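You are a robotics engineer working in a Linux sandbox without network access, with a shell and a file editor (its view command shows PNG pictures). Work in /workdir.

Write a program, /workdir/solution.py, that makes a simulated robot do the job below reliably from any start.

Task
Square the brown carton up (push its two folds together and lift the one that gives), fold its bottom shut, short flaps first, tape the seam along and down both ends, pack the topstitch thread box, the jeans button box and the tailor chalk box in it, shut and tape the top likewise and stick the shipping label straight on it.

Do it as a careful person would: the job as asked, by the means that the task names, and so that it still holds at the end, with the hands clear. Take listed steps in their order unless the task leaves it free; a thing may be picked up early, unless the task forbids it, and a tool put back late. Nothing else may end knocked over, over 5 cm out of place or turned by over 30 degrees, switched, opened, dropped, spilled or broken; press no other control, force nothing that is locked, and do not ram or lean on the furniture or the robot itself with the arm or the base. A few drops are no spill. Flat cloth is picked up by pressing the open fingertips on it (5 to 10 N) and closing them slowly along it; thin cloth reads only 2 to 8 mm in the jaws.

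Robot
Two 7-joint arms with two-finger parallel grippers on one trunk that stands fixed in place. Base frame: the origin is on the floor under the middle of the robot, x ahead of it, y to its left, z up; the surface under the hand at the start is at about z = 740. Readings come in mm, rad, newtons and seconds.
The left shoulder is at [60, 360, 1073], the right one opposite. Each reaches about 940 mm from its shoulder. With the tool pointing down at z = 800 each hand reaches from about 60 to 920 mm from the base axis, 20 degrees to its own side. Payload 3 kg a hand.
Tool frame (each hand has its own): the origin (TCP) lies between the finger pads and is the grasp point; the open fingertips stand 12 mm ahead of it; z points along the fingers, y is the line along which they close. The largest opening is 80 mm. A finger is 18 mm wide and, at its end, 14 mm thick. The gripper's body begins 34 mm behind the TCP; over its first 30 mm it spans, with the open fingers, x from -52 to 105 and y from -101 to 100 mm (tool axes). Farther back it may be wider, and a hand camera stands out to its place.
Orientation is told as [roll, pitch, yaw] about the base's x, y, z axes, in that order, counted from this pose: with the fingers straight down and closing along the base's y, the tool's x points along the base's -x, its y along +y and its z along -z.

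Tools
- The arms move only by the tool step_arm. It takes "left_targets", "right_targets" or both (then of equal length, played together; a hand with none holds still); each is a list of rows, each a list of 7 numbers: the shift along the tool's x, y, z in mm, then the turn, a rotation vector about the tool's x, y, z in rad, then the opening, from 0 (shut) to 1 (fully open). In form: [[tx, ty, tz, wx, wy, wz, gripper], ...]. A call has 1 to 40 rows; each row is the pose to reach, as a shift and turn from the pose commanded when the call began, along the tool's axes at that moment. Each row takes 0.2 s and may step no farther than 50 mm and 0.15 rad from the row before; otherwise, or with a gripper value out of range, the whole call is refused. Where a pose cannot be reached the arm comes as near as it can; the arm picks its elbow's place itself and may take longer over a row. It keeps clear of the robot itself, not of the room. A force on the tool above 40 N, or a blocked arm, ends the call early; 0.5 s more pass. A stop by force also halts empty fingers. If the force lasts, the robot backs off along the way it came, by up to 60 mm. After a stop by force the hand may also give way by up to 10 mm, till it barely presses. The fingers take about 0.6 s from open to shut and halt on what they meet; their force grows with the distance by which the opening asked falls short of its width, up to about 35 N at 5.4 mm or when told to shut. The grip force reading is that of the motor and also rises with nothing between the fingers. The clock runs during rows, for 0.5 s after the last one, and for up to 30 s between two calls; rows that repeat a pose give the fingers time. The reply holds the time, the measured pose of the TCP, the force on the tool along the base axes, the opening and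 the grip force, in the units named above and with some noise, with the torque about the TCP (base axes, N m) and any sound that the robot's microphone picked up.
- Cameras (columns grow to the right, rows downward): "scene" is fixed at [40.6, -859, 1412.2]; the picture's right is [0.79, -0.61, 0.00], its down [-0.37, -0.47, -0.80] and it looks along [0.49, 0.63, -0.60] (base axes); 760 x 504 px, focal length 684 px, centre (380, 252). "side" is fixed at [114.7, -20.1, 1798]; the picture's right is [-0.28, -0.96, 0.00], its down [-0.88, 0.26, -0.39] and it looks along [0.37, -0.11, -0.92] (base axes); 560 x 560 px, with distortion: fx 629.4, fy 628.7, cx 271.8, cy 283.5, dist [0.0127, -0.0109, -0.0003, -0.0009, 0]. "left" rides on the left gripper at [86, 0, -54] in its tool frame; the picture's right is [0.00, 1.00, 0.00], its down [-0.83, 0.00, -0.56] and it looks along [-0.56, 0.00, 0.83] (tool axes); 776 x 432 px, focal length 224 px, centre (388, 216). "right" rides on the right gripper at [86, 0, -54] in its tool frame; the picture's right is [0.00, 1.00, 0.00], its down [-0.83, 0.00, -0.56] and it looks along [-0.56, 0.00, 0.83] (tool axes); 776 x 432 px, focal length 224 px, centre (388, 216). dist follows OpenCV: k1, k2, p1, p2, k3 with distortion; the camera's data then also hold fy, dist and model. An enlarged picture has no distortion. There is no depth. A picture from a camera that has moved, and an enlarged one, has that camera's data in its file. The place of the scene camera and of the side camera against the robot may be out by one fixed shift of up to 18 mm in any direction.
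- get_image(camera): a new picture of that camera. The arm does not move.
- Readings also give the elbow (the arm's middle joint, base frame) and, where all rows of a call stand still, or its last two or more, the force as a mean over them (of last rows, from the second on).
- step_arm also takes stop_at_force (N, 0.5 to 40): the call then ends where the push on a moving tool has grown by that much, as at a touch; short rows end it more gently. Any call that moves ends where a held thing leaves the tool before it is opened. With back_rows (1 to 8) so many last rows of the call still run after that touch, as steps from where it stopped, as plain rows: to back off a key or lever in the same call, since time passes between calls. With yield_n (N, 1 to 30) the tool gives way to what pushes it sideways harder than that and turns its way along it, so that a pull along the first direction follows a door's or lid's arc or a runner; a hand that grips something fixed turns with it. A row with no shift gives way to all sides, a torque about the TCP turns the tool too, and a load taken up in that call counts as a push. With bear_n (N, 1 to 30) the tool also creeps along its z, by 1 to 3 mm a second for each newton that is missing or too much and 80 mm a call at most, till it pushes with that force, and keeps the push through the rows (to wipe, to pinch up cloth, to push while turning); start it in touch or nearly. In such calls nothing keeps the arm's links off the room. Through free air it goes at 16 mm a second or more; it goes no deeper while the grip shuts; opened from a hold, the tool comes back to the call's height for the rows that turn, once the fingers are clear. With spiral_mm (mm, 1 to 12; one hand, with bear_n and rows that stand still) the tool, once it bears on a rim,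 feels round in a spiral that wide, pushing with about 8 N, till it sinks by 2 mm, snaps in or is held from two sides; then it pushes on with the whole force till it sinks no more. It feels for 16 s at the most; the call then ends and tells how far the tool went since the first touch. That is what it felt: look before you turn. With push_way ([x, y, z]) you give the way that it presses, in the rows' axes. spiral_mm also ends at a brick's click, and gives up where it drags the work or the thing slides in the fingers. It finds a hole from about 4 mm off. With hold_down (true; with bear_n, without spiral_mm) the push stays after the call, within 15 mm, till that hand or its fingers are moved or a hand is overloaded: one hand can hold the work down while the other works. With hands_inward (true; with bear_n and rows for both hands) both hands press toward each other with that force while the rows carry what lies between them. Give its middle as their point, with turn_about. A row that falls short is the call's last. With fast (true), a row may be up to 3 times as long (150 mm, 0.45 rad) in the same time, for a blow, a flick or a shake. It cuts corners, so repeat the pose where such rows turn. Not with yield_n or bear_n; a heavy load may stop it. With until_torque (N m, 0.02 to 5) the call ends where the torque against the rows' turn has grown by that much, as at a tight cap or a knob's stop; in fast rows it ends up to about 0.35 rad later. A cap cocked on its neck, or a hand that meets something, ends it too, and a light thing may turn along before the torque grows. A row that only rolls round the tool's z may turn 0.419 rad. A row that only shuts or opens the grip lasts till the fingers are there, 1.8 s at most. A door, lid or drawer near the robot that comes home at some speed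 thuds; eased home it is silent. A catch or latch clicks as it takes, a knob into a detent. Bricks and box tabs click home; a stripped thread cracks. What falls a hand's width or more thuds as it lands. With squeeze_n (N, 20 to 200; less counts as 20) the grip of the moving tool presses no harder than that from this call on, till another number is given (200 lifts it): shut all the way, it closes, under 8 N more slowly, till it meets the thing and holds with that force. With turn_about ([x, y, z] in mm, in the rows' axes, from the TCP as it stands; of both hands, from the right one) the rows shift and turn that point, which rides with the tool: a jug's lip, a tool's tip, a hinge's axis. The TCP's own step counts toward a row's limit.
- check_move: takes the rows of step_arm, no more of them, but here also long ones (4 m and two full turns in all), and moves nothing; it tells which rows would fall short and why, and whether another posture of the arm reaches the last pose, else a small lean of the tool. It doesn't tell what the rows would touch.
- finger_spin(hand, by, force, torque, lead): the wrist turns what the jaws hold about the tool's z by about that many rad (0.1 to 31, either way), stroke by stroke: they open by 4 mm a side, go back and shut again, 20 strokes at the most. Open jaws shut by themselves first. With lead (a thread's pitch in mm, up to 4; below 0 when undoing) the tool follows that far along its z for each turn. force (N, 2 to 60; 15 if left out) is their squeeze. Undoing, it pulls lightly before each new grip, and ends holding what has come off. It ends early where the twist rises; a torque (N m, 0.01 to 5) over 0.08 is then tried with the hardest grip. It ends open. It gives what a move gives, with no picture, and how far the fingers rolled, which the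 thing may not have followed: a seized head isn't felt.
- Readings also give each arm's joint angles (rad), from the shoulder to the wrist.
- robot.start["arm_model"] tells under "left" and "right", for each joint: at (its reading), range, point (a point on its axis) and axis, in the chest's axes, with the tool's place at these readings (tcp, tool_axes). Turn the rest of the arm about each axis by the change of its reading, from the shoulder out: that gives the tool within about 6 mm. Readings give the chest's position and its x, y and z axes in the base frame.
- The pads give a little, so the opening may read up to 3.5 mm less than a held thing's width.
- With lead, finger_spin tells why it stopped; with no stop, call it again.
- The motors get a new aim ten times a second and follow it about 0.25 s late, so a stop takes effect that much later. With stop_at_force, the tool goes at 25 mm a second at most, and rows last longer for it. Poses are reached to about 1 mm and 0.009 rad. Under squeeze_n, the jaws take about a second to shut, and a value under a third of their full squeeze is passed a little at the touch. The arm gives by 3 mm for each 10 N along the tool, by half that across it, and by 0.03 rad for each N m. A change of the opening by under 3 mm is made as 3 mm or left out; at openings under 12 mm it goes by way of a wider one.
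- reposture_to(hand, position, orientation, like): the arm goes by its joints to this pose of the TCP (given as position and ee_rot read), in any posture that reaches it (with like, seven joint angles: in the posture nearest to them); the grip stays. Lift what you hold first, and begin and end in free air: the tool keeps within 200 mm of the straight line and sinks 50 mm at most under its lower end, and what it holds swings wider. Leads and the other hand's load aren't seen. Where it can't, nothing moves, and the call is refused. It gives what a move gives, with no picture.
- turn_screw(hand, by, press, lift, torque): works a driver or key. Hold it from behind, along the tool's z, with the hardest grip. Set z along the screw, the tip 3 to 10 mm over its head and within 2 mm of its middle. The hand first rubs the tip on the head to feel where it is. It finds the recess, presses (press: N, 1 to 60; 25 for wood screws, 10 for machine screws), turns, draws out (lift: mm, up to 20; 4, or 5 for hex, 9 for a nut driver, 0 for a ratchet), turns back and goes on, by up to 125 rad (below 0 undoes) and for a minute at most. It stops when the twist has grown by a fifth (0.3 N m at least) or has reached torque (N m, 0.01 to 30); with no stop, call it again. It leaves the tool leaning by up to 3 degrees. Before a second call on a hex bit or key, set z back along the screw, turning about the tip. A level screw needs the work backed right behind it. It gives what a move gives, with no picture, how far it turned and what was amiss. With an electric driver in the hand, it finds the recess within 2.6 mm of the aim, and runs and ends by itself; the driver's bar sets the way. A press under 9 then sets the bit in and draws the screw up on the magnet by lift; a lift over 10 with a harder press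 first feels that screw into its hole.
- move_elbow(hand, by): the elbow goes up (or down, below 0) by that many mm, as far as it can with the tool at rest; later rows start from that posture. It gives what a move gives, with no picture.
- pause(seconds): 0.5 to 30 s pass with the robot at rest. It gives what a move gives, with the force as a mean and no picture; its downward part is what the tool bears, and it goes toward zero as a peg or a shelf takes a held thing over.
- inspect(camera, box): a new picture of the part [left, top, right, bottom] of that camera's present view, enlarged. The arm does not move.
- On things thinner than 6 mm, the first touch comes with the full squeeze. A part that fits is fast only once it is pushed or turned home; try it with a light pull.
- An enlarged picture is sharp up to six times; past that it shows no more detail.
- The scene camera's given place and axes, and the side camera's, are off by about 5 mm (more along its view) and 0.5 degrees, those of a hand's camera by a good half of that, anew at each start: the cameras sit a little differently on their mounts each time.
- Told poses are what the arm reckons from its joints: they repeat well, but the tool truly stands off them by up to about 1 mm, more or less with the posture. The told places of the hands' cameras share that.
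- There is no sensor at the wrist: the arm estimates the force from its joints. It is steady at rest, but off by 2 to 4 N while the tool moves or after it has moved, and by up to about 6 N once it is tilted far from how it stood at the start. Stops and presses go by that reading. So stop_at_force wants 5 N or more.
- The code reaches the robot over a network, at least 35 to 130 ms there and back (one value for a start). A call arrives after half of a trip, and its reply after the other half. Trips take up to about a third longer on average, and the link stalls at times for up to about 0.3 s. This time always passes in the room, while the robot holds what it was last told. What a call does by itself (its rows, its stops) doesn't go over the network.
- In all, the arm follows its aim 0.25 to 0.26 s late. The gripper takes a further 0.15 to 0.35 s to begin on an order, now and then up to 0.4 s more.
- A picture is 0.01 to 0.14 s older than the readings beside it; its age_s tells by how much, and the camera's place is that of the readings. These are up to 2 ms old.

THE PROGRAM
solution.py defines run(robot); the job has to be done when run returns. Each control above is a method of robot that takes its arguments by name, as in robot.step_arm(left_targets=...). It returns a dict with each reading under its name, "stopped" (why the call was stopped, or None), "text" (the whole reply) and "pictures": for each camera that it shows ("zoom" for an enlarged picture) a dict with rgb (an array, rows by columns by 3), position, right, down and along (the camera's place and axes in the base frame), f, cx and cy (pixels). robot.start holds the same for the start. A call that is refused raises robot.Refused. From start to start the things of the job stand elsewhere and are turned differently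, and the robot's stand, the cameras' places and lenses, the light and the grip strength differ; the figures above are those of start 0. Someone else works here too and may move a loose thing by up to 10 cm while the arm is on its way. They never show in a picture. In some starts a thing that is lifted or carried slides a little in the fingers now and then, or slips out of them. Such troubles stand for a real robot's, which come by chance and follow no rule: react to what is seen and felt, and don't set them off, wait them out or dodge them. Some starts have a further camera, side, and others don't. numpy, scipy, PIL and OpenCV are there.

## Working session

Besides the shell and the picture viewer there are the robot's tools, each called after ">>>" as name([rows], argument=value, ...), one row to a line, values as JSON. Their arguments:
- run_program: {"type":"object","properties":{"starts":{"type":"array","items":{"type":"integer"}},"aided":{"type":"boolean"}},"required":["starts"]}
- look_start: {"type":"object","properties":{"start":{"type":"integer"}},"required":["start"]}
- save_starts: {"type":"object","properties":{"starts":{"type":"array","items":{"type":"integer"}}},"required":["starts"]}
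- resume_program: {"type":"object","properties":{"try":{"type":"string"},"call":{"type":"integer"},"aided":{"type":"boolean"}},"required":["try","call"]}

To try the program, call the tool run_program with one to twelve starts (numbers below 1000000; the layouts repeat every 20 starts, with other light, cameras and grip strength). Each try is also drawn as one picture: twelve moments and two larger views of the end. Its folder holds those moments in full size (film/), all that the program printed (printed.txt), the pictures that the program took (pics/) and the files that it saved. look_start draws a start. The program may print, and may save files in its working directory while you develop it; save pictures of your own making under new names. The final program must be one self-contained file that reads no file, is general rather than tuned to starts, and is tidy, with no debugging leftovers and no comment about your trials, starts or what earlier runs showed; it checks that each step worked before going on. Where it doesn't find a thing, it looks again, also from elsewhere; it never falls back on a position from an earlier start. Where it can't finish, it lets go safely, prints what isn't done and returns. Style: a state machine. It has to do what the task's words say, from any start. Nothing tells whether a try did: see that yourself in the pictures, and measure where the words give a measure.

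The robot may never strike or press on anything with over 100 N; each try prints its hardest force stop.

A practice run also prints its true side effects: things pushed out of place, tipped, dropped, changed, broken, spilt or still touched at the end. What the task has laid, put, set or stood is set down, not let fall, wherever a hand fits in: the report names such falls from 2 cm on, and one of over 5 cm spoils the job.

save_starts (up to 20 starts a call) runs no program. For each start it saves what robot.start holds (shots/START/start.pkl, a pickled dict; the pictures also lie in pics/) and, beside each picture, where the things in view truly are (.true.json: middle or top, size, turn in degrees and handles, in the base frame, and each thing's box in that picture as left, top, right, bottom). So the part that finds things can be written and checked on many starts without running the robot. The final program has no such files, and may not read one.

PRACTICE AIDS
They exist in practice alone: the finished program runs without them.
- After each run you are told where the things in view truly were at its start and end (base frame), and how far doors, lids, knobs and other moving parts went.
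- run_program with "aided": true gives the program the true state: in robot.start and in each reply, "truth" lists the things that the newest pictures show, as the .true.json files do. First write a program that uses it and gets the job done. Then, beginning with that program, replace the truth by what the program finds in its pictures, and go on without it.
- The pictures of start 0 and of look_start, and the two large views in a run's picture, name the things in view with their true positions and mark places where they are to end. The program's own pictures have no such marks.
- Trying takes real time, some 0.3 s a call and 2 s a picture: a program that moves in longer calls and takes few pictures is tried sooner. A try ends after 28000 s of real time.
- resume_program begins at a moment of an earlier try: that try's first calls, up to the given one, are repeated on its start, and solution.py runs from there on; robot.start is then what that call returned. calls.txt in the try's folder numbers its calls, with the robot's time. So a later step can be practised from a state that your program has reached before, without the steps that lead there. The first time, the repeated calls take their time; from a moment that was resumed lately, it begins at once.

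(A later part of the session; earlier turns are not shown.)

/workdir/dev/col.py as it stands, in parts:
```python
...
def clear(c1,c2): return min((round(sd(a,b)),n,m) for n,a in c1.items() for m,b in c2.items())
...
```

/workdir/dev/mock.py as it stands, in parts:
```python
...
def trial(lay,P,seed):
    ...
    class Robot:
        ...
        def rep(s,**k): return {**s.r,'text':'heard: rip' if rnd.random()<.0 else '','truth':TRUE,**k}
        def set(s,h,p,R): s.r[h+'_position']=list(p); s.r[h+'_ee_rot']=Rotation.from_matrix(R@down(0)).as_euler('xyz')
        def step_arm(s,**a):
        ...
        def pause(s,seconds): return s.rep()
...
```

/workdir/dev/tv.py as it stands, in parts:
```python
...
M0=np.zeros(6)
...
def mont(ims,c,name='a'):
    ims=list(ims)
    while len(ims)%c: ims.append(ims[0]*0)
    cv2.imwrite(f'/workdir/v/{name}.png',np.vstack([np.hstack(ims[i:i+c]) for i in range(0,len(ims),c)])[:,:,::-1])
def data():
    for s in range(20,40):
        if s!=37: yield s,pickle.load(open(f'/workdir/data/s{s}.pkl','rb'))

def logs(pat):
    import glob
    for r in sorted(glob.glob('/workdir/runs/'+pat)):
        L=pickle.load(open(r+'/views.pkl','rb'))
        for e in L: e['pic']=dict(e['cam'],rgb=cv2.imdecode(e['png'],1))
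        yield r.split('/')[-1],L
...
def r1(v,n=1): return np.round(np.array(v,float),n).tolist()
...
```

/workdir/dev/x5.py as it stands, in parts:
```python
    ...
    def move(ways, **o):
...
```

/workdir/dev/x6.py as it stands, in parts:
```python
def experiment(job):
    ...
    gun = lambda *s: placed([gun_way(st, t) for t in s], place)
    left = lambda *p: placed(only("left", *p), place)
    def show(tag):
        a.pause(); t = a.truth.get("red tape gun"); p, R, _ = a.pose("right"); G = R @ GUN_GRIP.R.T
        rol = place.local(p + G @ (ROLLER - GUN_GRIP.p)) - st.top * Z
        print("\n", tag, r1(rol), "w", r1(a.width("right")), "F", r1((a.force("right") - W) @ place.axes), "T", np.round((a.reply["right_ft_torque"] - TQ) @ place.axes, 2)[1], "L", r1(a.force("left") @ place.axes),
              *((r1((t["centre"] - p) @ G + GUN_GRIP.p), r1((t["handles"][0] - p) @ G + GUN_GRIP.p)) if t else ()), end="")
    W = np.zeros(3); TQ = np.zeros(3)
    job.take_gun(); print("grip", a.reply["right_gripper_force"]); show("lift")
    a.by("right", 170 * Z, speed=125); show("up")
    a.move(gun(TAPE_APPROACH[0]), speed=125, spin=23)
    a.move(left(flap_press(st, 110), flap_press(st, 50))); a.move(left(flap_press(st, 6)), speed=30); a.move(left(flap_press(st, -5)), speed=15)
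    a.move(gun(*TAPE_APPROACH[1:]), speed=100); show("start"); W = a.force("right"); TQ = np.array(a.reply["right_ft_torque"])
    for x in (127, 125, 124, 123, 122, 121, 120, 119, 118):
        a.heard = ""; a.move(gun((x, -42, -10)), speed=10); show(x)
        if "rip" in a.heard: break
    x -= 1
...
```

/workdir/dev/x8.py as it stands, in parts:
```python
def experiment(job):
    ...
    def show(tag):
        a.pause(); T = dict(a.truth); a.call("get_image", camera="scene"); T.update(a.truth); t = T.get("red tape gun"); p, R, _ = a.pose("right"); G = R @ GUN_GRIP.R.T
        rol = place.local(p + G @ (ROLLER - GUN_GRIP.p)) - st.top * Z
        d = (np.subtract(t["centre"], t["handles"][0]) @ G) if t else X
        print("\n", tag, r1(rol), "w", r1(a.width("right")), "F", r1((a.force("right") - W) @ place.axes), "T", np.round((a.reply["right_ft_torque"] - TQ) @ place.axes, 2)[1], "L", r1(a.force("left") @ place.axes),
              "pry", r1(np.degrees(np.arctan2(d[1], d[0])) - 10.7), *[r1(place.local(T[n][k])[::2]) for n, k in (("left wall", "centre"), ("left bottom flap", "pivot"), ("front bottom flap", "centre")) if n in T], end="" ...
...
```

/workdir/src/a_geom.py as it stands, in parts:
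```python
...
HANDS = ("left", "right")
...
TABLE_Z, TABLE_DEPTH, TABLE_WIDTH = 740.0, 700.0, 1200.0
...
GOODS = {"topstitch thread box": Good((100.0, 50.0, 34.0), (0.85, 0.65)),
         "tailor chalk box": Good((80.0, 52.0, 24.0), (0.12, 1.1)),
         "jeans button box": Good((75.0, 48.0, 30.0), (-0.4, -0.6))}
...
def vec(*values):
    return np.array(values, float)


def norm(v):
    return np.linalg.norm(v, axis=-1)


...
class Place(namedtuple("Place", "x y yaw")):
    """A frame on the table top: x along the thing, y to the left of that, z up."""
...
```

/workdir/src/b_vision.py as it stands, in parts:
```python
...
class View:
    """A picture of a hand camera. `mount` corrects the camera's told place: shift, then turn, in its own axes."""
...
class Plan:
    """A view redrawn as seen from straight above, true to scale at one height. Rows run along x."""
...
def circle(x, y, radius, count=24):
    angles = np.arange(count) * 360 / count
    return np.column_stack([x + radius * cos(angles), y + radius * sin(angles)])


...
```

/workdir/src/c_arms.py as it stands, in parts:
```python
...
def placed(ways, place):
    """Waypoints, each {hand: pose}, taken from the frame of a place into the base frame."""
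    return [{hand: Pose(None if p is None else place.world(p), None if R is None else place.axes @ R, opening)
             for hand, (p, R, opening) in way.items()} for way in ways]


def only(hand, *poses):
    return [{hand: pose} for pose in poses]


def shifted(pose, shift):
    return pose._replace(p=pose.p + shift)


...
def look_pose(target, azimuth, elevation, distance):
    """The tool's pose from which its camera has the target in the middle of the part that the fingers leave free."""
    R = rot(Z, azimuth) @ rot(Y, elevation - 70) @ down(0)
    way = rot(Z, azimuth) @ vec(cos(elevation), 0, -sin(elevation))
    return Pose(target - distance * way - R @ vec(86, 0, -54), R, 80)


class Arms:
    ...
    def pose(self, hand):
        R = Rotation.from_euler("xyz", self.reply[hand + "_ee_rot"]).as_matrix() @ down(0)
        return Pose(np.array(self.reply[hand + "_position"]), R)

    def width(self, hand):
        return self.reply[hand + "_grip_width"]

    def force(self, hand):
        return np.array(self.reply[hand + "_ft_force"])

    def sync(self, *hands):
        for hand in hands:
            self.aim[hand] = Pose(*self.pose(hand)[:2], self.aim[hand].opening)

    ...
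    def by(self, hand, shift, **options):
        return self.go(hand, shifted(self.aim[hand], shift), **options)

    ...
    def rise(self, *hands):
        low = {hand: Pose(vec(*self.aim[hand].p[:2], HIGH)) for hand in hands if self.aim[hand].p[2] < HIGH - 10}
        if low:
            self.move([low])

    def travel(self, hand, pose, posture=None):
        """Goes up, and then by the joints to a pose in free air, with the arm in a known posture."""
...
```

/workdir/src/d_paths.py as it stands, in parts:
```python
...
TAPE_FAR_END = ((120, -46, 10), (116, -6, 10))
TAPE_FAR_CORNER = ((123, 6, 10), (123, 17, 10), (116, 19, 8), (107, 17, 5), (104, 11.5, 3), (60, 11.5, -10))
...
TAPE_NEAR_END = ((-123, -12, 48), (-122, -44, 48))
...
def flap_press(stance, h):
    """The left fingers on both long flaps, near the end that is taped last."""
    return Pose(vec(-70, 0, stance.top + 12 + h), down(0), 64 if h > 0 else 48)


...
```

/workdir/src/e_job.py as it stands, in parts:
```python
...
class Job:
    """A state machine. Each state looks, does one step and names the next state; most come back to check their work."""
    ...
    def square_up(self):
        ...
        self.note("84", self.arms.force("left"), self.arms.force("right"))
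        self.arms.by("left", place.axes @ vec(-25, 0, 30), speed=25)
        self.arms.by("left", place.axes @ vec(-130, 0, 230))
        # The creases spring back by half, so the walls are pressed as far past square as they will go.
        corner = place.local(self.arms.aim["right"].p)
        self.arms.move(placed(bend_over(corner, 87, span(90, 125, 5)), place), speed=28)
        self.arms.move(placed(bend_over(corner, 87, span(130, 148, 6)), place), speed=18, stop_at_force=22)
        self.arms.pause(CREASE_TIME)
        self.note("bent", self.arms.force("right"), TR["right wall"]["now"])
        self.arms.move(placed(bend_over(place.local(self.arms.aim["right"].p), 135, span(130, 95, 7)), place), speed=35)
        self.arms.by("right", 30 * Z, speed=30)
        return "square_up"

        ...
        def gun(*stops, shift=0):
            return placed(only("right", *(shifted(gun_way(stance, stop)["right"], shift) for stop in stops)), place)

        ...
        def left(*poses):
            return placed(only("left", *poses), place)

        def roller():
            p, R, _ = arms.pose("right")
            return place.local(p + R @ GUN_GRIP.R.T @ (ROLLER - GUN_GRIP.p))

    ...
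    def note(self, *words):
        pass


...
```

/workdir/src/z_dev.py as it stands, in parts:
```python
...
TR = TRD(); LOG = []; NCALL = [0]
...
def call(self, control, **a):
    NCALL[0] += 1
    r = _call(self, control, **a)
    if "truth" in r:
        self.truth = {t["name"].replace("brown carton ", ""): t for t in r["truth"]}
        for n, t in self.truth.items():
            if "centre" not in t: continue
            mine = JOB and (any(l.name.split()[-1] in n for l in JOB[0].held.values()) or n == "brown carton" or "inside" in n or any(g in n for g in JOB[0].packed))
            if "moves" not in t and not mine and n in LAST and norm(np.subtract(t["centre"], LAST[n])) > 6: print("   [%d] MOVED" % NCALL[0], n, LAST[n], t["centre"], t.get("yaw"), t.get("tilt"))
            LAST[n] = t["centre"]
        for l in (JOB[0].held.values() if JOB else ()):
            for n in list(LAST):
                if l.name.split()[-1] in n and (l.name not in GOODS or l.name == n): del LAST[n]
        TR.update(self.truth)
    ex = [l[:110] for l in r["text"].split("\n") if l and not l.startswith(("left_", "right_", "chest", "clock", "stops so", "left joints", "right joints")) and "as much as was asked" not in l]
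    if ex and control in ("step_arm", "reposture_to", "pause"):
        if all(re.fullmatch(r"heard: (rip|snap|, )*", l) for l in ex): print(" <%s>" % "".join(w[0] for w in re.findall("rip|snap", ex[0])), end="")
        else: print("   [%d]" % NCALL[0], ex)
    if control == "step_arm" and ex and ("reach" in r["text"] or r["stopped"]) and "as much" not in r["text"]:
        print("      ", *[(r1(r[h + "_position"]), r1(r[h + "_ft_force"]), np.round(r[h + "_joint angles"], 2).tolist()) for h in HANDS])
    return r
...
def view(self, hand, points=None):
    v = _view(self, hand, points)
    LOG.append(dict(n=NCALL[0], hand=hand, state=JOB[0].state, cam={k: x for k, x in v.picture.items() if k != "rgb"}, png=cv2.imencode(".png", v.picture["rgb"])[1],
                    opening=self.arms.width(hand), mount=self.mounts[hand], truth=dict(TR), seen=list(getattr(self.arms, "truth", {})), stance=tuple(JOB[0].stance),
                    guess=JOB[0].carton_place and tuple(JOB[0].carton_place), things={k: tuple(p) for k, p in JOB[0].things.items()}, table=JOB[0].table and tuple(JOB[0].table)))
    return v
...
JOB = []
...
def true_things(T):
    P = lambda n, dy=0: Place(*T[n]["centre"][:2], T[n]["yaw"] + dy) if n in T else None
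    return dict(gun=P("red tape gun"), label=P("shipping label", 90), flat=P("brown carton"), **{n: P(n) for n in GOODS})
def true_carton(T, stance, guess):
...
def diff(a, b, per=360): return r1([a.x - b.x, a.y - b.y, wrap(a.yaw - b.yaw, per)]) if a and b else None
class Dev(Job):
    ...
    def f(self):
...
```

```bash
cd /workdir; cat > dev/t25.py <<'E'
exec(open('/workdir/dev/tv.py').read())
LAY={s:{k:Place(*map(float,v)) for k,v in l.items()} for s,l in pickle.load(open('data/lay.pkl','rb')).items()}
for s,d in data():
    l=LAY[s]; t=l['table']
    if s in(20,38): print({k:(r1(v['position'],0),r1(v['along'],2),v['rgb'].shape) for k,v in d.items() if isinstance(v,dict) and 'rgb' in v}, list(d))
    print(s%20,r1(t[:2],0),{k[:4]:r1([p.x-t.x,p.y-t.y],0) for k,p in l.items() if k!='table'})
E
python3 dev/t25.py
```

```text
{'L': ([313.0, 200.0, 1183.0], [0.57, 0.0, -0.82], (432, 776, 3)), 'R': ([313.0, -300.0, 1183.0], [0.56, 0.0, -0.83], (432, 776, 3)), 'carton': ([313.0, -300.0, 1183.0], [0.56, 0.0, -0.83], (432, 776, 3)), 'gun': ([313.0, -300.0, 1183.0], [0.56, 0.0, -0.83], (432, 776, 3)), 'label': ([445.0, -8.0, 1000.0], [0.56, -0.02, -0.83], (432, 776, 3)), 'gun2': ([366.0, -599.0, 993.0], [0.56, 0.0, -0.83], (432, 776, 3)), 'thread': ([342.0, 238.0, 1005.0], [0.06, -0.32, -0.94], (432, 776, 3)), 'chalk': ([378.0, 13.0, 1005.0], [0.33, -0.05, -0.94], (432, 776, 3)), 'button': ([487.0, 183.0, 1004.0], [0.06, -0.32, -0.94], (432, 776, 3))} ['L', 'R', 'carton', 'gun', 'label', 'gun2', 'thread', 'chalk', 'button', 'truth']
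0 [264.0, -886.0] {'leaf': [496.0, 502.0], 'gun': [258.0, 323.0], 'labe': [318.0, 872.0], 'flat': [138.0, 718.0], 'tops': [91.0, 1056.0], 'tail': [182.0, 889.0], 'jean': [235.0, 1001.0]}
1 [297.0, -835.0] {'leaf': [411.0, 611.0], 'gun': [248.0, 220.0], 'labe': [315.0, 975.0], 'flat': [143.0, 606.0], 'tops': [197.0, 860.0], 'tail': [172.0, 1016.0], 'jean': [78.0, 821.0]}
2 [294.0, -871.0] {'leaf': [470.0, 575.0], 'gun': [225.0, 250.0], 'labe': [351.0, 901.0], 'flat': [166.0, 690.0], 'tops': [225.0, 854.0], 'tail': [260.0, 979.0], 'jean': [96.0, 856.0]}
3 [297.0, -730.0] {'leaf': [471.0, 586.0], 'gun': [222.0, 259.0], 'labe': [348.0, 910.0], 'flat': [183.0, 675.0], 'tops': [186.0, 847.0], 'tail': [45.0, 1035.0], 'jean': [35.0, 834.0]}
4 [348.0, -925.0] {'leaf': [476.0, 553.0], 'gun': [277.0, 297.0], 'labe': [374.0, 877.0], 'flat': [231.0, 639.0], 'tops': [240.0, 978.0], 'tail': [124.0, 1054.0], 'jean': [111.0, 883.0]}
5 [243.0, -823.0] {'leaf': [457.0, 543.0], 'gun': [281.0, 224.0], 'labe': [269.0, 916.0], 'flat': [191.0, 701.0], 'tops': [73.0, 911.0], 'tail': [97.0, 1003.0], 'jean': [261.0, 1032.0]}
6 [246.0, -778.0] {'leaf': [470.0, 510.0], 'gun': [237.0, 263.0], 'labe': [404.0, 887.0], 'flat': [183.0, 657.0], 'tops': [253.0, 983.0], 'tail': [118.0, 995.0], 'jean': [79.0, 833.0]}
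7 [243.0, -835.0] {'leaf': [473.0, 575.0], 'gun': [226.0, 264.0], 'labe': [352.0, 915.0], 'flat': [242.0, 635.0], 'tops': [272.0, 999.0], 'tail': [84.0, 1071.0], 'jean': [105.0, 830.0]}
8 [291.0, -874.0] {'leaf': [445.0, 574.0], 'gun': [230.0, 332.0], 'labe': [374.0, 906.0], 'flat': [192.0, 674.0], 'tops': [258.0, 978.0], 'tail': [113.0, 1059.0], 'jean': [179.0, 849.0]}
9 [345.0, -880.0] {'leaf': [467.0, 504.0], 'gun': [205.0, 219.0], 'labe': [339.0, 909.0], 'flat': [172.0, 595.0], 'tops': [229.0, 829.0], 'tail': [82.0, 820.0], 'jean': [224.0, 1034.0]}
10 [342.0, -778.0] {'leaf': [422.0, 654.0], 'gun': [294.0, 269.0], 'labe': [303.0, 1002.0], 'flat': [158.0, 665.0], 'tops': [193.0, 926.0], 'tail': [205.0, 1066.0], 'jean': [95.0, 854.0]}
11 [246.0, -736.0] {'leaf': [474.0, 576.0], 'gun': [284.0, 264.0], 'labe': [359.0, 914.0], 'flat': [193.0, 651.0], 'tops': [274.0, 1094.0], 'tail': [156.0, 952.0], 'jean': [66.0, 1046.0]}
12 [291.0, -778.0] {'leaf': [453.0, 654.0], 'gun': [230.0, 260.0], 'labe': [312.0, 868.0], 'flat': [159.0, 600.0], 'tops': [123.0, 952.0], 'tail': [84.0, 849.0], 'jean': [192.0, 845.0]}
13 [300.0, -823.0] {'leaf': [472.0, 575.0], 'gun': [273.0, 274.0], 'labe': [319.0, 906.0], 'flat': [156.0, 624.0], 'tops': [149.0, 1033.0], 'tail': [201.0, 825.0], 'jean': [84.0, 805.0]}
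14 [441.0, -820.0] {'leaf': [463.0, 560.0], 'gun': [243.0, 285.0], 'labe': [365.0, 833.0], 'flat': [120.0, 630.0], 'tops': [99.0, 1096.0], 'tail': [154.0, 940.0], 'jean': [124.0, 829.0]}
15 [294.0, -832.0] {'leaf': [482.0, 620.0], 'gun': [315.0, 231.0], 'labe': [339.0, 835.0], 'flat': [106.0, 689.0], 'tops': [135.0, 898.0], 'tail': [136.0, 1064.0], 'jean': [331.0, 986.0]}
16 [339.0, -772.0] {'leaf': [461.0, 592.0], 'gun': [264.0, 290.0], 'labe': [372.0, 883.0], 'flat': [132.0, 612.0], 'tops': [236.0, 1013.0], 'tail': [83.0, 1024.0], 'jean': [67.0, 849.0]}
{'L': ([313.0, 199.0, 1184.0], [0.56, -0.0, -0.83], (432, 776, 3)), 'R': ([314.0, -300.0, 1183.0], [0.56, 0.0, -0.83], (432, 776, 3)), 'carton': ([313.0, -300.0, 1183.0], [0.56, -0.0, -0.83], (432, 776, 3)), 'gun': ([314.0, -300.0, 1183.0], [0.56, -0.0, -0.83], (432, 776, 3)), 'label': ([462.0, 169.0, 999.0], [0.55, 0.1, -0.83], (432, 776, 3)), 'gun2': ([380.0, -479.0, 992.0], [0.56, 0.02, -0.83], (432, 776, 3)), 'thread': ([486.0, 395.0, 1004.0], [-0.0, -0.33, -0.94], (432, 776, 3)), 'chalk': ([402.0, 201.0, 1005.0], [-0.05, -0.32, -0.95], (432, 776, 3)), 'button': ([413.0, 330.0, 1004.0], [-0.18, -0.28, -0.94], (432, 776, 3))} ['L', 'R', 'carton', 'gun', 'label', 'gun2', 'thread', 'chalk', 'button', 'truth']
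18 [246.0, -725.0] {'leaf': [386.0, 589.0], 'gun': [268.0, 251.0], 'labe': [350.0, 920.0], 'flat': [100.0, 675.0], 'tops': [241.0, 1051.0], 'tail': [148.0, 859.0], 'jean': [131.0, 996.0]}
19 [297.0, -874.0] {'leaf': [419.0, 654.0], 'gun': [248.0, 225.0], 'labe': [323.0, 982.0], 'flat': [137.0, 613.0], 'tops': [209.0, 970.0], 'tail': [83.0, 923.0], 'jean': [212.0, 858.0]}
```

```bash
cd /workdir; cat runs/067_start14/printed.txt | cut -c1-260; echo; cat runs/067_start18/printed.txt | cut -c1-260; grep -il "left the tool" runs/*/printed.txt; sed -n 20,30p runs/067_start14/calls.txt | cut -c1-200
```

```text
[0] survey   table [435.0, -820.0, 0.0] leaflet [923.0, -250.0, -2.0] mounts [[0.8, 0.4, 0.5, -0.1, -0.1, -0.1], [-2.4, -0.1, -2.2, 0.0, 0.0, -0.0]]
   err [[1.3, 1.2, 0.7], [-0.8, 0.4, 0.6], [1.2, -2.7, 0.3], [1.2, 0.2, -0.1], [0.8, -0.1, -0.0], [1.3, 0.7, -0.4]]
[15] park_gun[27] place_flat   lying [561.6, -188.7, -69.0] 2.0 s0.82 err [0.6, 1.3, -0.0] 0.0
   drag to [540.0, -220.0, -75.0]
[36]   lying [542.0, -221.8, -75.2] 2.0 s0.72 err [-0.0, 0.2, -0.2] 0.0
[44] square_up[57]   lying [544.5, -220.7, -74.9] 90.5 s0.84 err [-0.5, 1.3, 0.1] -0.0
[65] stand_up   work place [540.0, -260.0, 18.0]
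[74] short_flaps[84][90] long_flaps[102][112][118] tape   [126] ['stopped in row 5 (right hand): the held thing left the tool; the commanded pose is now the measured one']
       ([464.0, -125.2, 1195.2], [0.0, 0.9, -1.2], [0.83, 0.06, 0.04, 1.75, 0.05, 1.07, -0.2]) ([566.9, -733.1, 915.3], [-0.7, 0.1, -0.1], [-0.61, 0.42, -0.02, 1.91, 0.01, 0.8, -0.74])
tape: what the hand held slipped out
[132]   [149] ['right hand out of reach, approached as far as the arm can: row 18 (row 18: the arm is stretched; short by 16.0']
       ([465.5, -125.1, 1195.1], [0.2, 1.4, -0.9], [0.82, 0.06, 0.04, 1.75, 0.05, 1.07, -0.2]) ([635.9, -520.2, 1093.8], [-0.9, -0.5, -4.8], [-0.61, 1.1, 0.54, 0.48, 0.26, 2.47, 0.68])
tape: a pose was out of reach
[156]   [170] ['right hand out of reach, approached as far as the arm can: row 17 (row 17: the arm is stretched; short by 8.0 ']
       ([466.0, -125.5, 1194.7], [0.1, 0.4, -1.0], [0.82, 0.06, 0.04, 1.75, 0.05, 1.07, -0.2]) ([634.8, -525.7, 1088.5], [-0.8, -0.4, -5.0], [-0.5, 1.08, 0.14, 0.44, 0.49, 2.51, 0.53])
tape: a pose was out of reach
[177]   [191] ['right hand out of reach, approached as far as the arm can: row 17 (row 17: the arm is stretched; short by 17.0']
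       ([465.5, -125.1, 1194.8], [-1.3, 0.9, -1.0], [0.82, 0.06, 0.04, 1.75, 0.05, 1.07, -0.2]) ([630.9, -532.5, 1086.3], [-0.7, -1.0, -4.5], [-0.49, 1.09, 0.09, 0.41, 0.49, 2.52, 0.46])
Traceback (most recent call last):
  File "solution.py", line 1499, in tape
    self.run_tape(carton.place)
    ~~~~~~~~~~~~~^^^^^^^^^^^^^^
  File "solution.py", line 1525, in run_tape
    arms.move(gun(TAPE_APPROACH[0]), speed=125, spin=23)
    ~~~~~~~~~^^^^^^^^^^^^^^^^^^^^^^^^^^^^^^^^^^^^^^^^^^^
  File "solution.py", line 741, in move
    raise Setback("the arm was stopped" if reply["stopped"] else "a pose was out of reach")
<run_path>.Setback: a pose was out of reach
stopped
END t=379 calls=192 fails=['tape', 'tape', 'tape', 'tape']

[0] survey   table [177.0, -733.0, 0.0] leaflet [641.0, -143.0, -4.0] mounts [[1.6, 3.4, -2.5, -0.2, 0.0, -0.0], [1.2, -1.9, 2.0, 0.0, 0.2, -0.0]]
   err [[0.7, -0.3, 0.0], [-0.6, 0.3, -0.1], [-1.5, 0.3, -0.2], [-1.1, -0.2, -0.3], [-0.4, 0.5, -0.2], [-1.4, 0.1, 0.1]]
[18] park_gun[30] place_flat   lying [345.0, -49.5, -87.1] 2.0 s0.88 err [-1.0, 0.5, -0.1] 0.0
   drag to [470.0, -150.0, -90.0]
[39]   lying [466.6, -149.8, -89.8] 2.0 s0.91 err [-0.4, 0.2, 0.2] 0.0
[47] square_up[60]   lying [466.9, -151.4, -89.7] 89.9 s0.85 err [-1.1, 0.6, 0.3] -0.2
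[68] stand_up   work place [470.0, -300.0, 18.0]
[77] short_flaps[87][93] long_flaps[105][115][121] tape[164][214][264]   [310] ['heard: thud', 'stopped in row 29 (right hand): the held thing left the tool; the commanded pose is now the measured one']
       ([429.6, -96.4, 1044.0], [0.8, 1.4, 1.1], [0.35, -0.01, 0.54, 2.32, 0.79, 0.39, -1.15]) ([461.2, -647.4, 1100.6], [0.7, -0.6, -1.2], [-0.49, -0.19, -0.13, 2.2, -0.03, 1.12, -0.69])
tape: what the hand held slipped out
[315]   [352] ['the right upper arm leant on something, up to 5 N']
   [353] ['the right upper arm leant on something, up to 7 N']
   [354] ['the right upper arm leant on something, up to 6 N']
   [355] ['the right upper arm leant on something, up to 5 N']
   [356] ['the right upper arm leant on something, up to 5 N']
   [358] ['the right upper arm leant on something, up to 4 N']
[367]   [402] ["right hand out of reach, approached as far as the arm can: row 36 (row 36: the arm would meet the robot's body", 'the right upper arm leant on something, up to 15 N']
       ([447.6, -209.7, 933.5], [-1.7, 1.1, 20.8], [0.82, 0.45, 0.19, 1.97, 0.9, 0.26, -1.32]) ([205.1, -310.2, 1079.6], [10.6, -6.7, -5.7], [-0.74, -0.64, -0.17, 3.02, 0.7, 2.14, -0.26])
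tape: a pose was out of reach
   [404] ['the right upper arm leant on something, up to 14 N']
   [405] ['the right upper arm leant on something, up to 14 N']
   [406] ['the right upper arm leant on something, up to 14 N']
   [407] ['the right upper arm leant on something, up to 14 N']
   [408] ['the right upper arm leant on something, up to 14 N']
[413]Not done: the step 'tape' kept failing, and the steps after it are left out.
[462] return_gun[478]END t=1115 calls=487 fails=['tape', 'tape']
runs/048_start7/printed.txt
runs/067_start14/printed.txt
runs/067_start18/printed.txt
20 41.5 s step_arm
21 42.7 s pause
22 43.9 s step_arm
23 46.2 s step_arm
24 47.7 s step_arm
25 48.9 s step_arm
26 50.1 s pause
27 52.2 s step_arm
28 54.8 s reposture_to
29 55.9 s step_arm
30 57.8 s reposture_to
```

```bash
cd /workdir; dev/sub <<'E'
@@ b_vision
<<<<
def straight_edges(plan, axis):
....
    return Place(float(front), plan.ys[strength.argmax()] + 8.0, 0) if strength.max() > 0.08 else None
====
def straight_edge(views, xs, ys, axis):
    """The first place along this axis at which all views show an edge right across a part of the table's plane."""
    plans = [Plan(view, xs, ys, 0, 3) for view in views]
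    steps = [np.where(plan.valid, norm(np.gradient(cv2.GaussianBlur(plan.log, (0, 0), 1), axis=axis)), 0) for plan in plans]
    strength = np.percentile(np.min(steps, 0), 35, axis=1 - axis)
    if strength.max() < 0.03:
        return None
    first = np.argmax(strength > max(0.03, 0.3 * strength.max()))
    return (xs, ys)[axis][0] + 3.0 * (first + strength[first:first + 5].argmax())


def find_table(views):
    """The near right corner of the table, or None. Edges on the floor lie elsewhere in each view and so drop out."""
    right = straight_edge(views, (460, 660), (-1050, -560), 1)
    front = right and straight_edge(views, (180, 520), (right + 20, right + 300), 0)
    return front and Place(front, right + 8, 0)
>>>>
@@ e_job
<<<<
        for x, y in ((400, -330), (470, -420), (360, -250)):
            if self.table is None:
                self.arms.travel("right", look_pose(vec(x, y, TABLE_Z), 0, 76, 480))
                self.table = find_table(self.cameras.view("right"))
        if self.table is None:
====
        views = []
        for x, y, elevation in ((400, -400, 76), (430, -560, 84), (420, -640, 74), (440, -460, 86)):
            if self.table is None:
                self.arms.travel("right", look_pose(vec(x, y, TABLE_Z), 0, elevation, 480))
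                views.append(self.cameras.view("right"))
                self.table = find_table(views[-2:]) if len(views) > 1 else None
        if self.table is None:
>>>>
<<<<
        def stick(stops, inward, speed):
....
                    break
====
        def roll_on_wall(stops, shifts):
            """Presses the roller on an end wall, ever harder till tape is heard to come off the roll, and rolls on."""
            for shift in shifts:
                arms.heard = ""
                arms.move(gun(stops[0], shift=shift * X), speed=12)
                arms.pause()
                self.note("wall", shift, "rip" in arms.heard, roller(), arms.force("right") - weight, arms.force("left"))
                if "rip" in arms.heard:
                    break
            arms.move(gun(*stops[1:], shift=shift * X), speed=20)
>>>>
<<<<
        arms.move(left(flap_press(stance, -5)), speed=15)
====
        arms.move(left(flap_press(stance, -8)), speed=15)
>>>>
<<<<
        stick(TAPE_FAR_END[:1], -X, 10)
        self.note("wall", roller(), arms.force("right") - weight, arms.force("left"))
        arms.move(gun(*TAPE_FAR_END[1:]), speed=20)
====
        roll_on_wall(TAPE_FAR_END, (0, -3, -6, -9))
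        arms.move(gun(*TAPE_FAR_CORNER), speed=20)
>>>>
<<<<
        stick(TAPE_NEAR_END, X, 20)
====
        roll_on_wall(TAPE_NEAR_END, (0, 2, 4))
>>>>
<<<<
        for step in (self.put_carton_down, self.back_off, self.put_down, lambda: self.arms.rise(*HANDS)):
====
        for step in (self.take_stock, self.back_off, self.put_down, lambda: self.arms.rise(*HANDS)):
>>>>
<<<<
    def put_carton_down(self):
....
speed=25, stop_at_force=6)
====
    def take_stock(self):
        """Forgets what has slipped out. A carton in the hand is set down, and any other load is lifted clear."""
        self.arms.sync(*HANDS)
        self.arms.pause()
        self.held = {hand: load for hand, load in self.held.items() if self.arms.width(hand) > load.width / 2}
        for hand, load in list(self.held.items()):
            if load.name == "carton":
                del self.held[hand]
                self.arms.by(hand, Z * (TABLE_Z + 150 - self.arms.aim[hand].p[2]), speed=25, stop_at_force=6)
            else:
                self.arms.rise(hand)
>>>>
<<<<
            self.arms.rise(hand)
            if load.name == "gun":
====
            if load.name == "gun":
>>>>
<<<<
        self.arms.by("left", 110 * Z, speed=50)
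====
        self.arms.by("left", 110 * Z, speed=50)
        self.note("lifted", self.arms.width("left") * 10, self.cameras.view("left") and "")
>>>>
<<<<
        self.arms.move(placed(only("left", shifted(grip, 15 * Z)), place), speed=75)
====
        self.arms.move(placed(only("left", shifted(grip, 22 * Z)), place), speed=75)
>>>>
<<<<
        self.arms.move(placed(only("left", shifted(grip, -6 * Z)), place), speed=15, stop_at_force=6)
====
        self.arms.move(placed(only("left", shifted(grip, -6 * Z)), place), speed=18, stop_at_force=6)
>>>>
@@ z_dev
<<<<
        TR.update(self.truth)
====
        TR.update(self.truth)
        for h in HANDS:
            l = JOB and JOB[0].held.get(h); n = l and {"gun": "red tape gun", "carton": "brown carton"}.get(l.name, l.name)
            if not l: INHAND.pop(h, None)
            elif n in self.truth and h + "_position" in r and n != "brown carton":
                p, R, _ = self.pose(h); t = self.truth[n]; q = (np.array([t["centre"]] + t.get("handles", [])[:1]) - p) @ R
                first, last = INHAND.setdefault(h, [q, q])
                if q.shape == first.shape and norm(q - last).max() > 5: INHAND[h][1] = q; print("   [%d] SLID" % NCALL[0], l.name, np.rint(q - first).astype(int).tolist(), "w", r1(self.width(h)))
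>>>>
<<<<
LAST = {}
====
LAST = {}; INHAND = {}
>>>>
<<<<
            if "moves" not in t and not mine and n in LAST and
====
            if "moves" not in t and not mine and not (n == "shipping label" and JOB[0].state == "label") and n in LAST and
>>>>
<<<<
    def choose_work_place(self):
====
    def take(self, hand, name, *a, **k):
        Job.take(self, hand, name, *a, **k)
        if name == "gun" and not self.gun_home: print(" grip", r1(self.arms.reply["right_gripper_force"]), end=" ")
    def choose_work_place(self):
>>>>
<<<<
"mounts", [r1(m) for m in self.cameras.mounts.values()])
====
)
>>>>
<<<<
            print("   err", [diff(self.things[n], p, 180 if n in GOODS else 360) for n, p in true_things(TR).items()])
====
            print("   err", np.abs([diff(self.things[n], p, 180 if n in GOODS else 360) or [0] * 3 for n, p in true_things(TR).items()]).max(0))
>>>>
<<<<
        print("   lying", r1(f.place), r1(f.angle), "s%.2f" % f.score, *(["err", diff(f.place, t), r1(f.angle - TR["right wall"]["now"])] if t else [])); return f
====
        e = diff(f.place, t) + [r1(f.angle - TR["right wall"]["now"])] if t else [0]
        print(" lying", np.rint([*f.place, f.angle]).astype(int).tolist(), *(["s%.2f" % f.score, "err", e] if max(map(abs, e)) > 2.5 or f.score < 0.62 else []), end=" "); return f
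>>>>
<<<<
        if VERBOSE or max(map(abs, e[:3])) > 2 or e[-1] > 5 or f.score < 0.62:
====
        if VERBOSE or max(map(abs, e[:3])) > 2.5 or e[-1] > 6 or f.score < 0.58:
>>>>
<<<<
        if VERBOSE or max(map(abs, e)) > 2: print
====
        if VERBOSE or max(map(abs, e)) > 3: print
>>>>
E
grep -n "find_table" dev/mock.py | head -2; dev/build maxfail=4 && python3 dev/mock.py 7,0,0 11,0.01,1 0,0.01,2 18,0.02,3
```

```text
60:    G.update(find_table=lambda v:L['table'],find_leaflet=lambda *a:L.get('leaflet'),find_pads=lambda *a:None,calibrate=lambda s,p:({h:np.zeros(6) for h in HANDS},{n:f.place for _,n,f in s}),
7 0.0 0 ok [] ['[433] return_gunEND t=0 calls=441 fails=[]']
11 0.01 1 ok [] ["fails=['place_flat', 'pack', 'press_label', 'press_label']"]
0 0.01 2 ok [] ["END t=0 calls=1448 fails=['tape']"]
18 0.02 3 ok [] ["ps', 'pack', 'pack', 'pack', 'short_flaps', 'tape', 'tape']"]
```

```bash
cd /workdir; cat > dev/t26.py <<'E'
exec(open('/workdir/dev/tv.py').read())
LAY={s%20:{k:Place(*map(float,v)) for k,v in l.items()} for s,l in pickle.load(open('data/lay.pkl','rb')).items()}
for r,L in logs(sys.argv[1]):
    V=[View(e['pic'],M0) for e in L if e['hand']=='right' and e['state']=='survey']
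    s=int(r.split('start')[1])%20
    if V: print(r,LAY.get(s,{}).get('table'),find_table(V[:2]),find_table(V[:1]))
E
python3 dev/t26.py '06[67]*'
```

```text
067_start0 Place(x=264.0, y=-886.0, yaw=0.0) Place(x=np.float64(294.0), y=np.float64(-880.0), yaw=0) Place(x=np.float64(294.0), y=np.float64(-880.0), yaw=0)
067_start14 Place(x=441.0, y=-820.0, yaw=0.0) Place(x=np.float64(456.0), y=np.float64(-823.0), yaw=0) Place(x=np.float64(363.0), y=np.float64(-820.0), yaw=0)
067_start18 Place(x=246.0, y=-725.0, yaw=0.0) Place(x=np.float64(246.0), y=np.float64(-736.0), yaw=0) Place(x=np.float64(192.0), y=np.float64(-736.0), yaw=0)
067_start2 Place(x=294.0, y=-871.0, yaw=0.0) None Place(x=np.float64(297.0), y=np.float64(-889.0), yaw=0)
```

```bash
cd /workdir; cat > dev/t27.py <<'E'
exec(open('/workdir/dev/tv.py').read())
ims=[]
for r,L in logs(sys.argv[1]):
    V=[View(e['pic'],M0) for e in L if e['hand']=='right' and e['state']=='survey'][:int(sys.argv[2])]
    t=find_table(V[:2]) if len(V)>1 else find_table(V)
    for v in V:
        p=Plan(v,(130,670),(-1050,-300),0,3); im=(np.clip(np.exp(p.log)*p.valid[...,None],0,255)).astype('uint8').copy()
        if t: cv2.circle(im,(int((t.y+1050)/3),int((t.x-130)/3)),3,(0,255,0),1)
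        im=np.ascontiguousarray(im[::-1,::-1]); cv2.putText(im,r.split('start')[1],(4,14),0,.5,(0,255,0),1); ims.append(im)
mont(ims,int(sys.argv[3]))
E
python3 dev/t27.py '067*' 1 4
```

```text
(no output)
```

View /workdir/v/a.png

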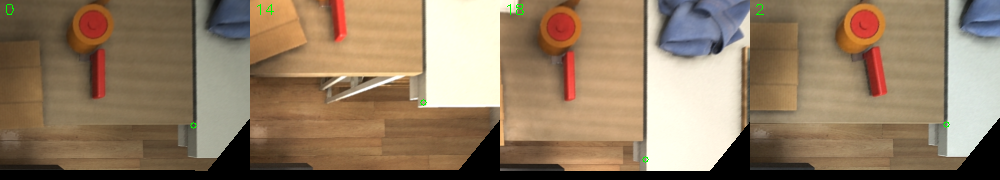

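```bash
cd /workdir; dev/sub <<'E'
@@ b_vision
<<<<
def straight_edge(views, xs, ys, axis):
....
    return front and Place(front, right + 8, 0)
====
def straight_edges(views, xs, ys, axis):
    """Steps along this axis, and how strongly all views show an edge there, right across a part of the table's plane."""
    plans = [Plan(view, xs, ys, 0, 3) for view in views]
    steps = [np.where(plan.valid, norm(np.gradient(cv2.GaussianBlur(plan.log, (0, 0), 1), axis=axis)), 0) for plan in plans]
    return (plans[0].xs, plans[0].ys)[axis], np.percentile(np.min(steps, 0), 35, axis=1 - axis)


def find_table(views):
    """The near right corner of the table, or None. Edges on the floor lie elsewhere in each view and so drop out."""
    ys, strength = straight_edges(views, (460, 660), (-1050, -560), 1)
    if strength.max() < 0.06:
        return None
    right = ys[strength.argmax()] + 8.0
    xs, strength = straight_edges(views, (180, 520), (right + 15, right + 290), 0)
    first = np.argmax(strength > max(0.03, 0.4 * strength.max()))
    return Place(float(xs[first + strength[first:first + 5].argmax()]), right, 0) if strength.max() > 0.03 else None
>>>>
E
dev/build maxfail=4 && python3 dev/mock.py 7,0,0
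```

```text
7 0.0 0 ok [] ['[433] return_gunEND t=0 calls=441 fails=[]']
```

>>> run_program(starts=[14,18,41,43,44,45,46,49], aided=true)

```text
start 14: the program ran to its end; ended at 876 s after 418 calls; force stops 0; side effects: none; picture: runs/072_start14/film.png
truly, at the start (base frame, mm): brown carton middle [561.0, -190.0, 742.0], turned -69.0 degrees; topstitch thread box middle [540.0, 276.0, 757.0], turned 171.0 degrees; brown carton inside top [519.0, -206.0, 818.0], turned -69.0 degrees; jeans button box middle [565.0, 9.0, 755.0], turned 25.0 degrees; tailor chalk box middle [594.0, 120.0, 752.0], turned -63.0 degrees; shipping label middle [806.0, 13.0, 815.0], turned -99.0 degrees; label feeder middle [832.0, 9.0, 777.0], turned -99.0 degrees; brown carton front bottom flap middle [478.0, -222.0, 742.0], turned to 0.0 degrees (shut 90.0, open 0.0); brown carton left bottom flap middle [469.0, -187.0, 748.0], turned to 0.0 degrees (shut 90.0, open 0.0); brown carton back bottom flap middle [531.0, -362.0, 751.0], turned to 0.0 degrees (shut 90.0, open 0.0); brown carton left wall middle [549.0, -157.0, 748.0], turned to 2.0 degrees (shut 90.0, open 0.0); brown carton back wall middle [614.0, -330.0, 751.0], turned to 178.0 degrees (shut 90.0, open 0.0); brown carton left top flap middle [628.0, -127.0, 748.0], turned to 0.0 degrees (shut 90.0, open 0.0); brown carton right bottom flap middle [547.0, -393.0, 744.0], turned to -0.0 degrees (shut 90.0, open 0.0); brown carton right wall middle [627.0, -363.0, 744.0], turned to 2.0 degrees (shut 90.0, open 0.0); brown carton front top flap middle [644.0, -159.0, 742.0], turned to 0.0 degrees (shut 90.0, open 0.0)
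truly, at the end (base frame, mm): brown carton middle [570.0, -350.0, 792.0], turned -162.0 degrees; topstitch thread box middle [542.0, -277.0, 761.0], turned 108.0 degrees; brown carton inside top [545.0, -277.0, 748.0], turned -162.0 degrees; jeans button box middle [542.0, -279.0, 817.0], turned -71.0 degrees; tailor chalk box middle [541.0, -278.0, 790.0], turned 108.0 degrees; shipping label middle [806.0, 13.0, 815.0], turned -99.0 degrees; brown carton back top flap middle [527.0, -242.0, 843.0], turned to 90.4 degrees (shut 90.0, open 0.0); brown carton right top flap middle [472.0, -300.0, 835.0], turned to 96.1 degrees (shut 90.0, open 0.0); brown carton front top flap middle [557.0, -314.0, 843.0], turned to 90.4 degrees (shut 90.0, open 0.0); brown carton left top flap middle [613.0, -256.0, 836.0], turned to 95.4 degrees (shut 90.0, open 0.0); brown carton back wall middle [515.0, -206.0, 792.0], turned to 92.5 degrees (shut 90.0, open 0.0); brown carton right wall middle [436.0, -313.0, 792.0], turned to 87.5 degrees (shut 90.0, open 0.0); brown carton left wall middle [648.0, -243.0, 792.0], turned to 87.5 degrees (shut 90.0, open 0.0); brown carton back bottom flap middle [527.0, -242.0, 742.0], turned to 90.0 degrees (shut 90.0, open 0.0)
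truly, parts that move: brown carton front bottom flap turns from 90 (shut) to 0 (open) degrees: 0 at the start, 0 to 90.4 on the way, 90 at the end; brown carton left bottom flap turns from 90 (shut) to 0 (open) degrees: 0 at the start, 0 to 161.7 on the way, 92 at the end; brown carton back bottom flap turns from 90 (shut) to 0 (open) degrees: 0 at the start, -2.2 to 90.4 on the way, 90 at the end; brown carton left wall turns from 90 (shut) to 0 (open) degrees: 2 at the start, 2 to 135 on the way, 87.5 at the end; brown carton back wall turns from 90 (shut) to 0 (open) degrees: 178 at the start, 45 to 178 on the way, 92.5 at the end; brown carton left top flap turns from 90 (shut) to 0 (open) degrees: 0 at the start, 0 to 162.2 on the way, 95.4 at the end; brown carton right bottom flap turns from 90 (shut) to 0 (open) degrees: -0 at the start, -0 to 161.9 on the way, 92.1 at the end; brown carton right wall turns from 90 (shut) to 0 (open) degrees: 2 at the start, 2 to 135 on the way, 87.5 at the end
[0] survey   table [441.0, -823.0, 0.0] leaflet [921.0, -249.0, -2.0]
   err [2.  1.  1.2]
[17] park_gun grip 35.0    [25] SLID gun [[-10, 29, 51], [-19, 1, 52]] w 0.0
   [25] ['stopped in row 5 (right hand): the held thing left the tool; the commanded pose is now the measured one']
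       ([422.3, 290.5, 1120.7], [0.9, 0.5, 1.3], [0.18, -0.57, 0.0, 2.49, 0.01, 1.26, 0.18]) ([609.0, -667.9, 814.3], [1.3, 2.5, -0.2], [-0.74, 0.59, 0.22, 2.07, 0.23, 0.27, -0.88])
park_gun: what the hand held slipped out
[31][47] place_flat lying [561, -191, -69, 2]    drag to [600.0, -230.0, -105.0]
[56] lying [606, -225, -104, 2] s0.57 err [3.3, 3.0, 0.1, 0.4] [64] square_up[77] lying [606, -225, -104, 90] [85] stand_up   work place [540.0, -260.0, 18.0]
[94] short_flaps[104][110] long_flaps[122][132][138] tape <r> <rr> <r> <rrrrr> <r> <r> <rr> <s>[176]   carton [540.6, -261.4, 19.1] [2, 90, 90, 90, 90] s0.69 err [-2.9, -0.9, 0.3, 0.4]
   tape 100 94 100
[186] turn_over   carton [540.3, -261.6, 19.0] [1, 90, 90, 90, 90] s0.69 err [-3.2, -1.1, 0.2, 0.4]
   work place [540.0, -270.0, 18.0]
[201] flare[212][218] pack[229]   packed topstitch thread box [-2,-4,0] 90
[252]   packed tailor chalk box [-3,-6,0] -84
[274]   packed jeans button box [-8,-1,0] 90
[296][296] short_flaps[305][311] long_flaps[322][332][338] tape <r> <rr> <r> <rrrrrr> <r> <r> <rrsr> <s>[376]   tape 100 100 100
[386] labellabel: reposture_to was refused: it found no way there; nothing moved
[395]label: reposture_to was refused: it found no way there; nothing moved
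[403]label: reposture_to was refused: it found no way there; nothing moved
[411]Traceback (most recent call last):
  File "solution.py", line 766, in travel
    reply = self.call("reposture_to", hand=hand, position=pose.p.tolist(),
                      orientation=Rotation.from_matrix(pose.R @ down(0)).as_euler("xyz").tolist(),
                      like=[float(q) for q in posture or upright_posture(hand, pose)])
  File "solution.py", line 1780, in call
    r = _call(self, control, **a)
  File "solution.py", line 678, in call
    raise Setback(f"{control} was refused: {refusal}") from None
<run_path>.Setback: reposture_to was refused: it found no way there; nothing moved
stopped
END t=876 calls=418 fails=['park_gun', 'label', 'label', 'label', 'label']

start 18: the program ran to its end; ended at 575 s after 311 calls; force stops 0; side effects: none; picture: runs/072_start18/film.png
truly, at the start (base frame, mm): brown carton middle [346.0, -50.0, 742.0], turned -87.0 degrees; topstitch thread box middle [487.0, 326.0, 757.0], turned 90.0 degrees; brown carton inside top [301.0, -53.0, 818.0], turned -87.0 degrees; jeans button box middle [377.0, 271.0, 755.0], turned -122.0 degrees; tailor chalk box middle [394.0, 134.0, 752.0], turned 82.0 degrees; shipping label middle [596.0, 195.0, 815.0], turned -79.0 degrees; carton leaflet middle [733.0, -147.0, 873.0], turned -94.0 degrees; brown carton back top flap middle [442.0, -195.0, 751.0], turned to 0.0 degrees (shut 90.0, open 0.0); label feeder middle [621.0, 200.0, 777.0], turned -79.0 degrees; brown carton front top flap middle [435.0, -46.0, 742.0], turned to 0.0 degrees (shut 90.0, open 0.0); brown carton left top flap middle [429.0, -11.0, 748.0], turned to 0.0 degrees (shut 90.0, open 0.0); brown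 carton back wall middle [354.0, -200.0, 751.0], turned to 178.0 degrees (shut 90.0, open 0.0); brown carton left wall middle [344.0, -15.0, 748.0], turned to 2.0 degrees (shut 90.0, open 0.0)
truly, at the end (base frame, mm): brown carton middle [458.0, -214.0, 866.0], turned -161.0 degrees; topstitch thread box middle [487.0, 326.0, 757.0], turned 90.0 degrees; brown carton inside top [483.0, -287.0, 911.0], turned -161.0 degrees; jeans button box middle [377.0, 271.0, 755.0], turned -122.0 degrees; tailor chalk box middle [394.0, 134.0, 752.0], turned 82.0 degrees; shipping label middle [596.0, 195.0, 815.0], turned -79.0 degrees; brown carton back bottom flap middle [490.0, -325.0, 917.0], turned to 90.5 degrees (shut 90.0, open 0.0); brown carton right bottom flap middle [411.0, -313.0, 908.0], turned to 98.3 degrees (shut 90.0, open 0.0); brown carton back wall middle [502.0, -361.0, 866.0], turned to 92.6 degrees (shut 90.0, open 0.0); brown carton right wall middle [374.0, -324.0, 866.0], turned to 87.4 degrees (shut 90.0, open 0.0); brown carton front bottom flap middle [471.0, -250.0, 917.0], turned to 90.4 degrees (shut 90.0, open 0.0); red tape gun middle [354.0, -669.0, 767.0], turned 54.0 degrees; brown carton left bottom flap middle [550.0, -262.0, 910.0], turned to 95.3 degrees (shut 90.0, open 0.0); brown carton back top flap middle [502.0, -361.0, 778.0], turned to 1.3 degrees (shut 90.0, open 0.0); label feeder middle [621.0, 200.0, 777.0], turned -79.0 degrees; brown carton right top flap middle [374.0, -324.0, 782.0], turned to -0.0 degrees (shut 90.0, open 0.0)
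truly, parts that move: brown carton back top flap turns from 90 (shut) to 0 (open) degrees: 0 at the start, 0 to 1.5 on the way, 1.3 at the end; brown carton front top flap turns from 90 (shut) to 0 (open) degrees: 0 at the start, -0.6 to 0.8 on the way, 0 at the end; brown carton left top flap turns from 90 (shut) to 0 (open) degrees: 0 at the start, 0 to 0 on the way, 0 at the end; brown carton back wall turns from 90 (shut) to 0 (open) degrees: 178 at the start, 45.1 to 178 on the way, 92.6 at the end; brown carton left wall turns from 90 (shut) to 0 (open) degrees: 2 at the start, 2 to 134.9 on the way, 87.4 at the end; brown carton back bottom flap turns from 90 (shut) to 0 (open) degrees: 0 at the start, -2 to 90.5 on the way, 90.5 at the end; brown carton right top flap turns from 90 (shut) to 0 (open) degrees: -0 at the start, -0 to -0 on the way, -0 at the end; brown carton right wall turns from 90 (shut) to 0 (open) degrees: 2 at the start, 2 to 134.9 on the way, 87.4 at the end
[0] survey   table [246.0, -736.0, 0.0] leaflet [642.0, -130.0, -4.0]
   err [1.6 1.  0.4]
[20] park_gun grip 23.0 [32] place_flat lying [345, -49, -87, 2]    drag to [470.0, -150.0, -90.0]
[41] lying [466, -150, -90, 2] [49] square_up[62] lying [467, -150, -90, 90] [70] stand_up   work place [480.0, -290.0, 18.0]
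[79] short_flaps[89][95] long_flaps[107][117][123] tape <r> <r> <r> <rrrrrr> <r> <r> <rs>[159]   tape 100 100 19
   [177] SLID gun [[131, -44, 181], [112, -89, 192]] w 0.0
   [177] ['heard: thud', 'stopped in row 7 (right hand): the held thing left the tool; the commanded pose is now the measured one']
       ([421.6, 289.9, 1120.5], [0.4, 0.0, 2.3], [0.2, -0.57, -0.01, 2.49, 0.0, 1.26, 0.19]) ([464.9, -648.8, 984.0], [-0.2, 0.3, 0.5], [-0.87, -0.1, 0.22, 2.5, 0.43, 0.56, -1.09])
tape: what the hand held slipped out
   [179] SLID gun [[144, -48, 182], [118, -101, 197]] w 0.0
[183]   tape 100 100 6
tape: the gun is nowhere to be seen
[216]   tape 100 100 19
tape: the gun is nowhere to be seen
[248]   tape 100 100 6
tape: the gun is nowhere to be seen
[280]   tape 100 100 19
Traceback (most recent call last):
  File "solution.py", line 1848, in close_look
    p = Job.close_look(self, name, *a); e = diff(p, true_things(TR)[name], 180 if name in GOODS else 360) or [0]
  File "solution.py", line 1186, in close_look
    self.things[name] = found.place.facing(place.yaw, 180 if name in GOODS else 360) if found else self.search(name)
                                                                                                   ~~~~~~~~~~~^^^^^^
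  File "solution.py", line 1177, in search
    raise Setback(f"the {name} is nowhere to be seen")
<run_path>.Setback: the gun is nowhere to be seen
stopped
END t=575 calls=311 fails=['tape', 'tape', 'tape', 'tape', 'tape']

start 41: the program ran to its end; ended at 927 s after 447 calls; force stops 0; side effects: none; picture: runs/072_start41/film.png
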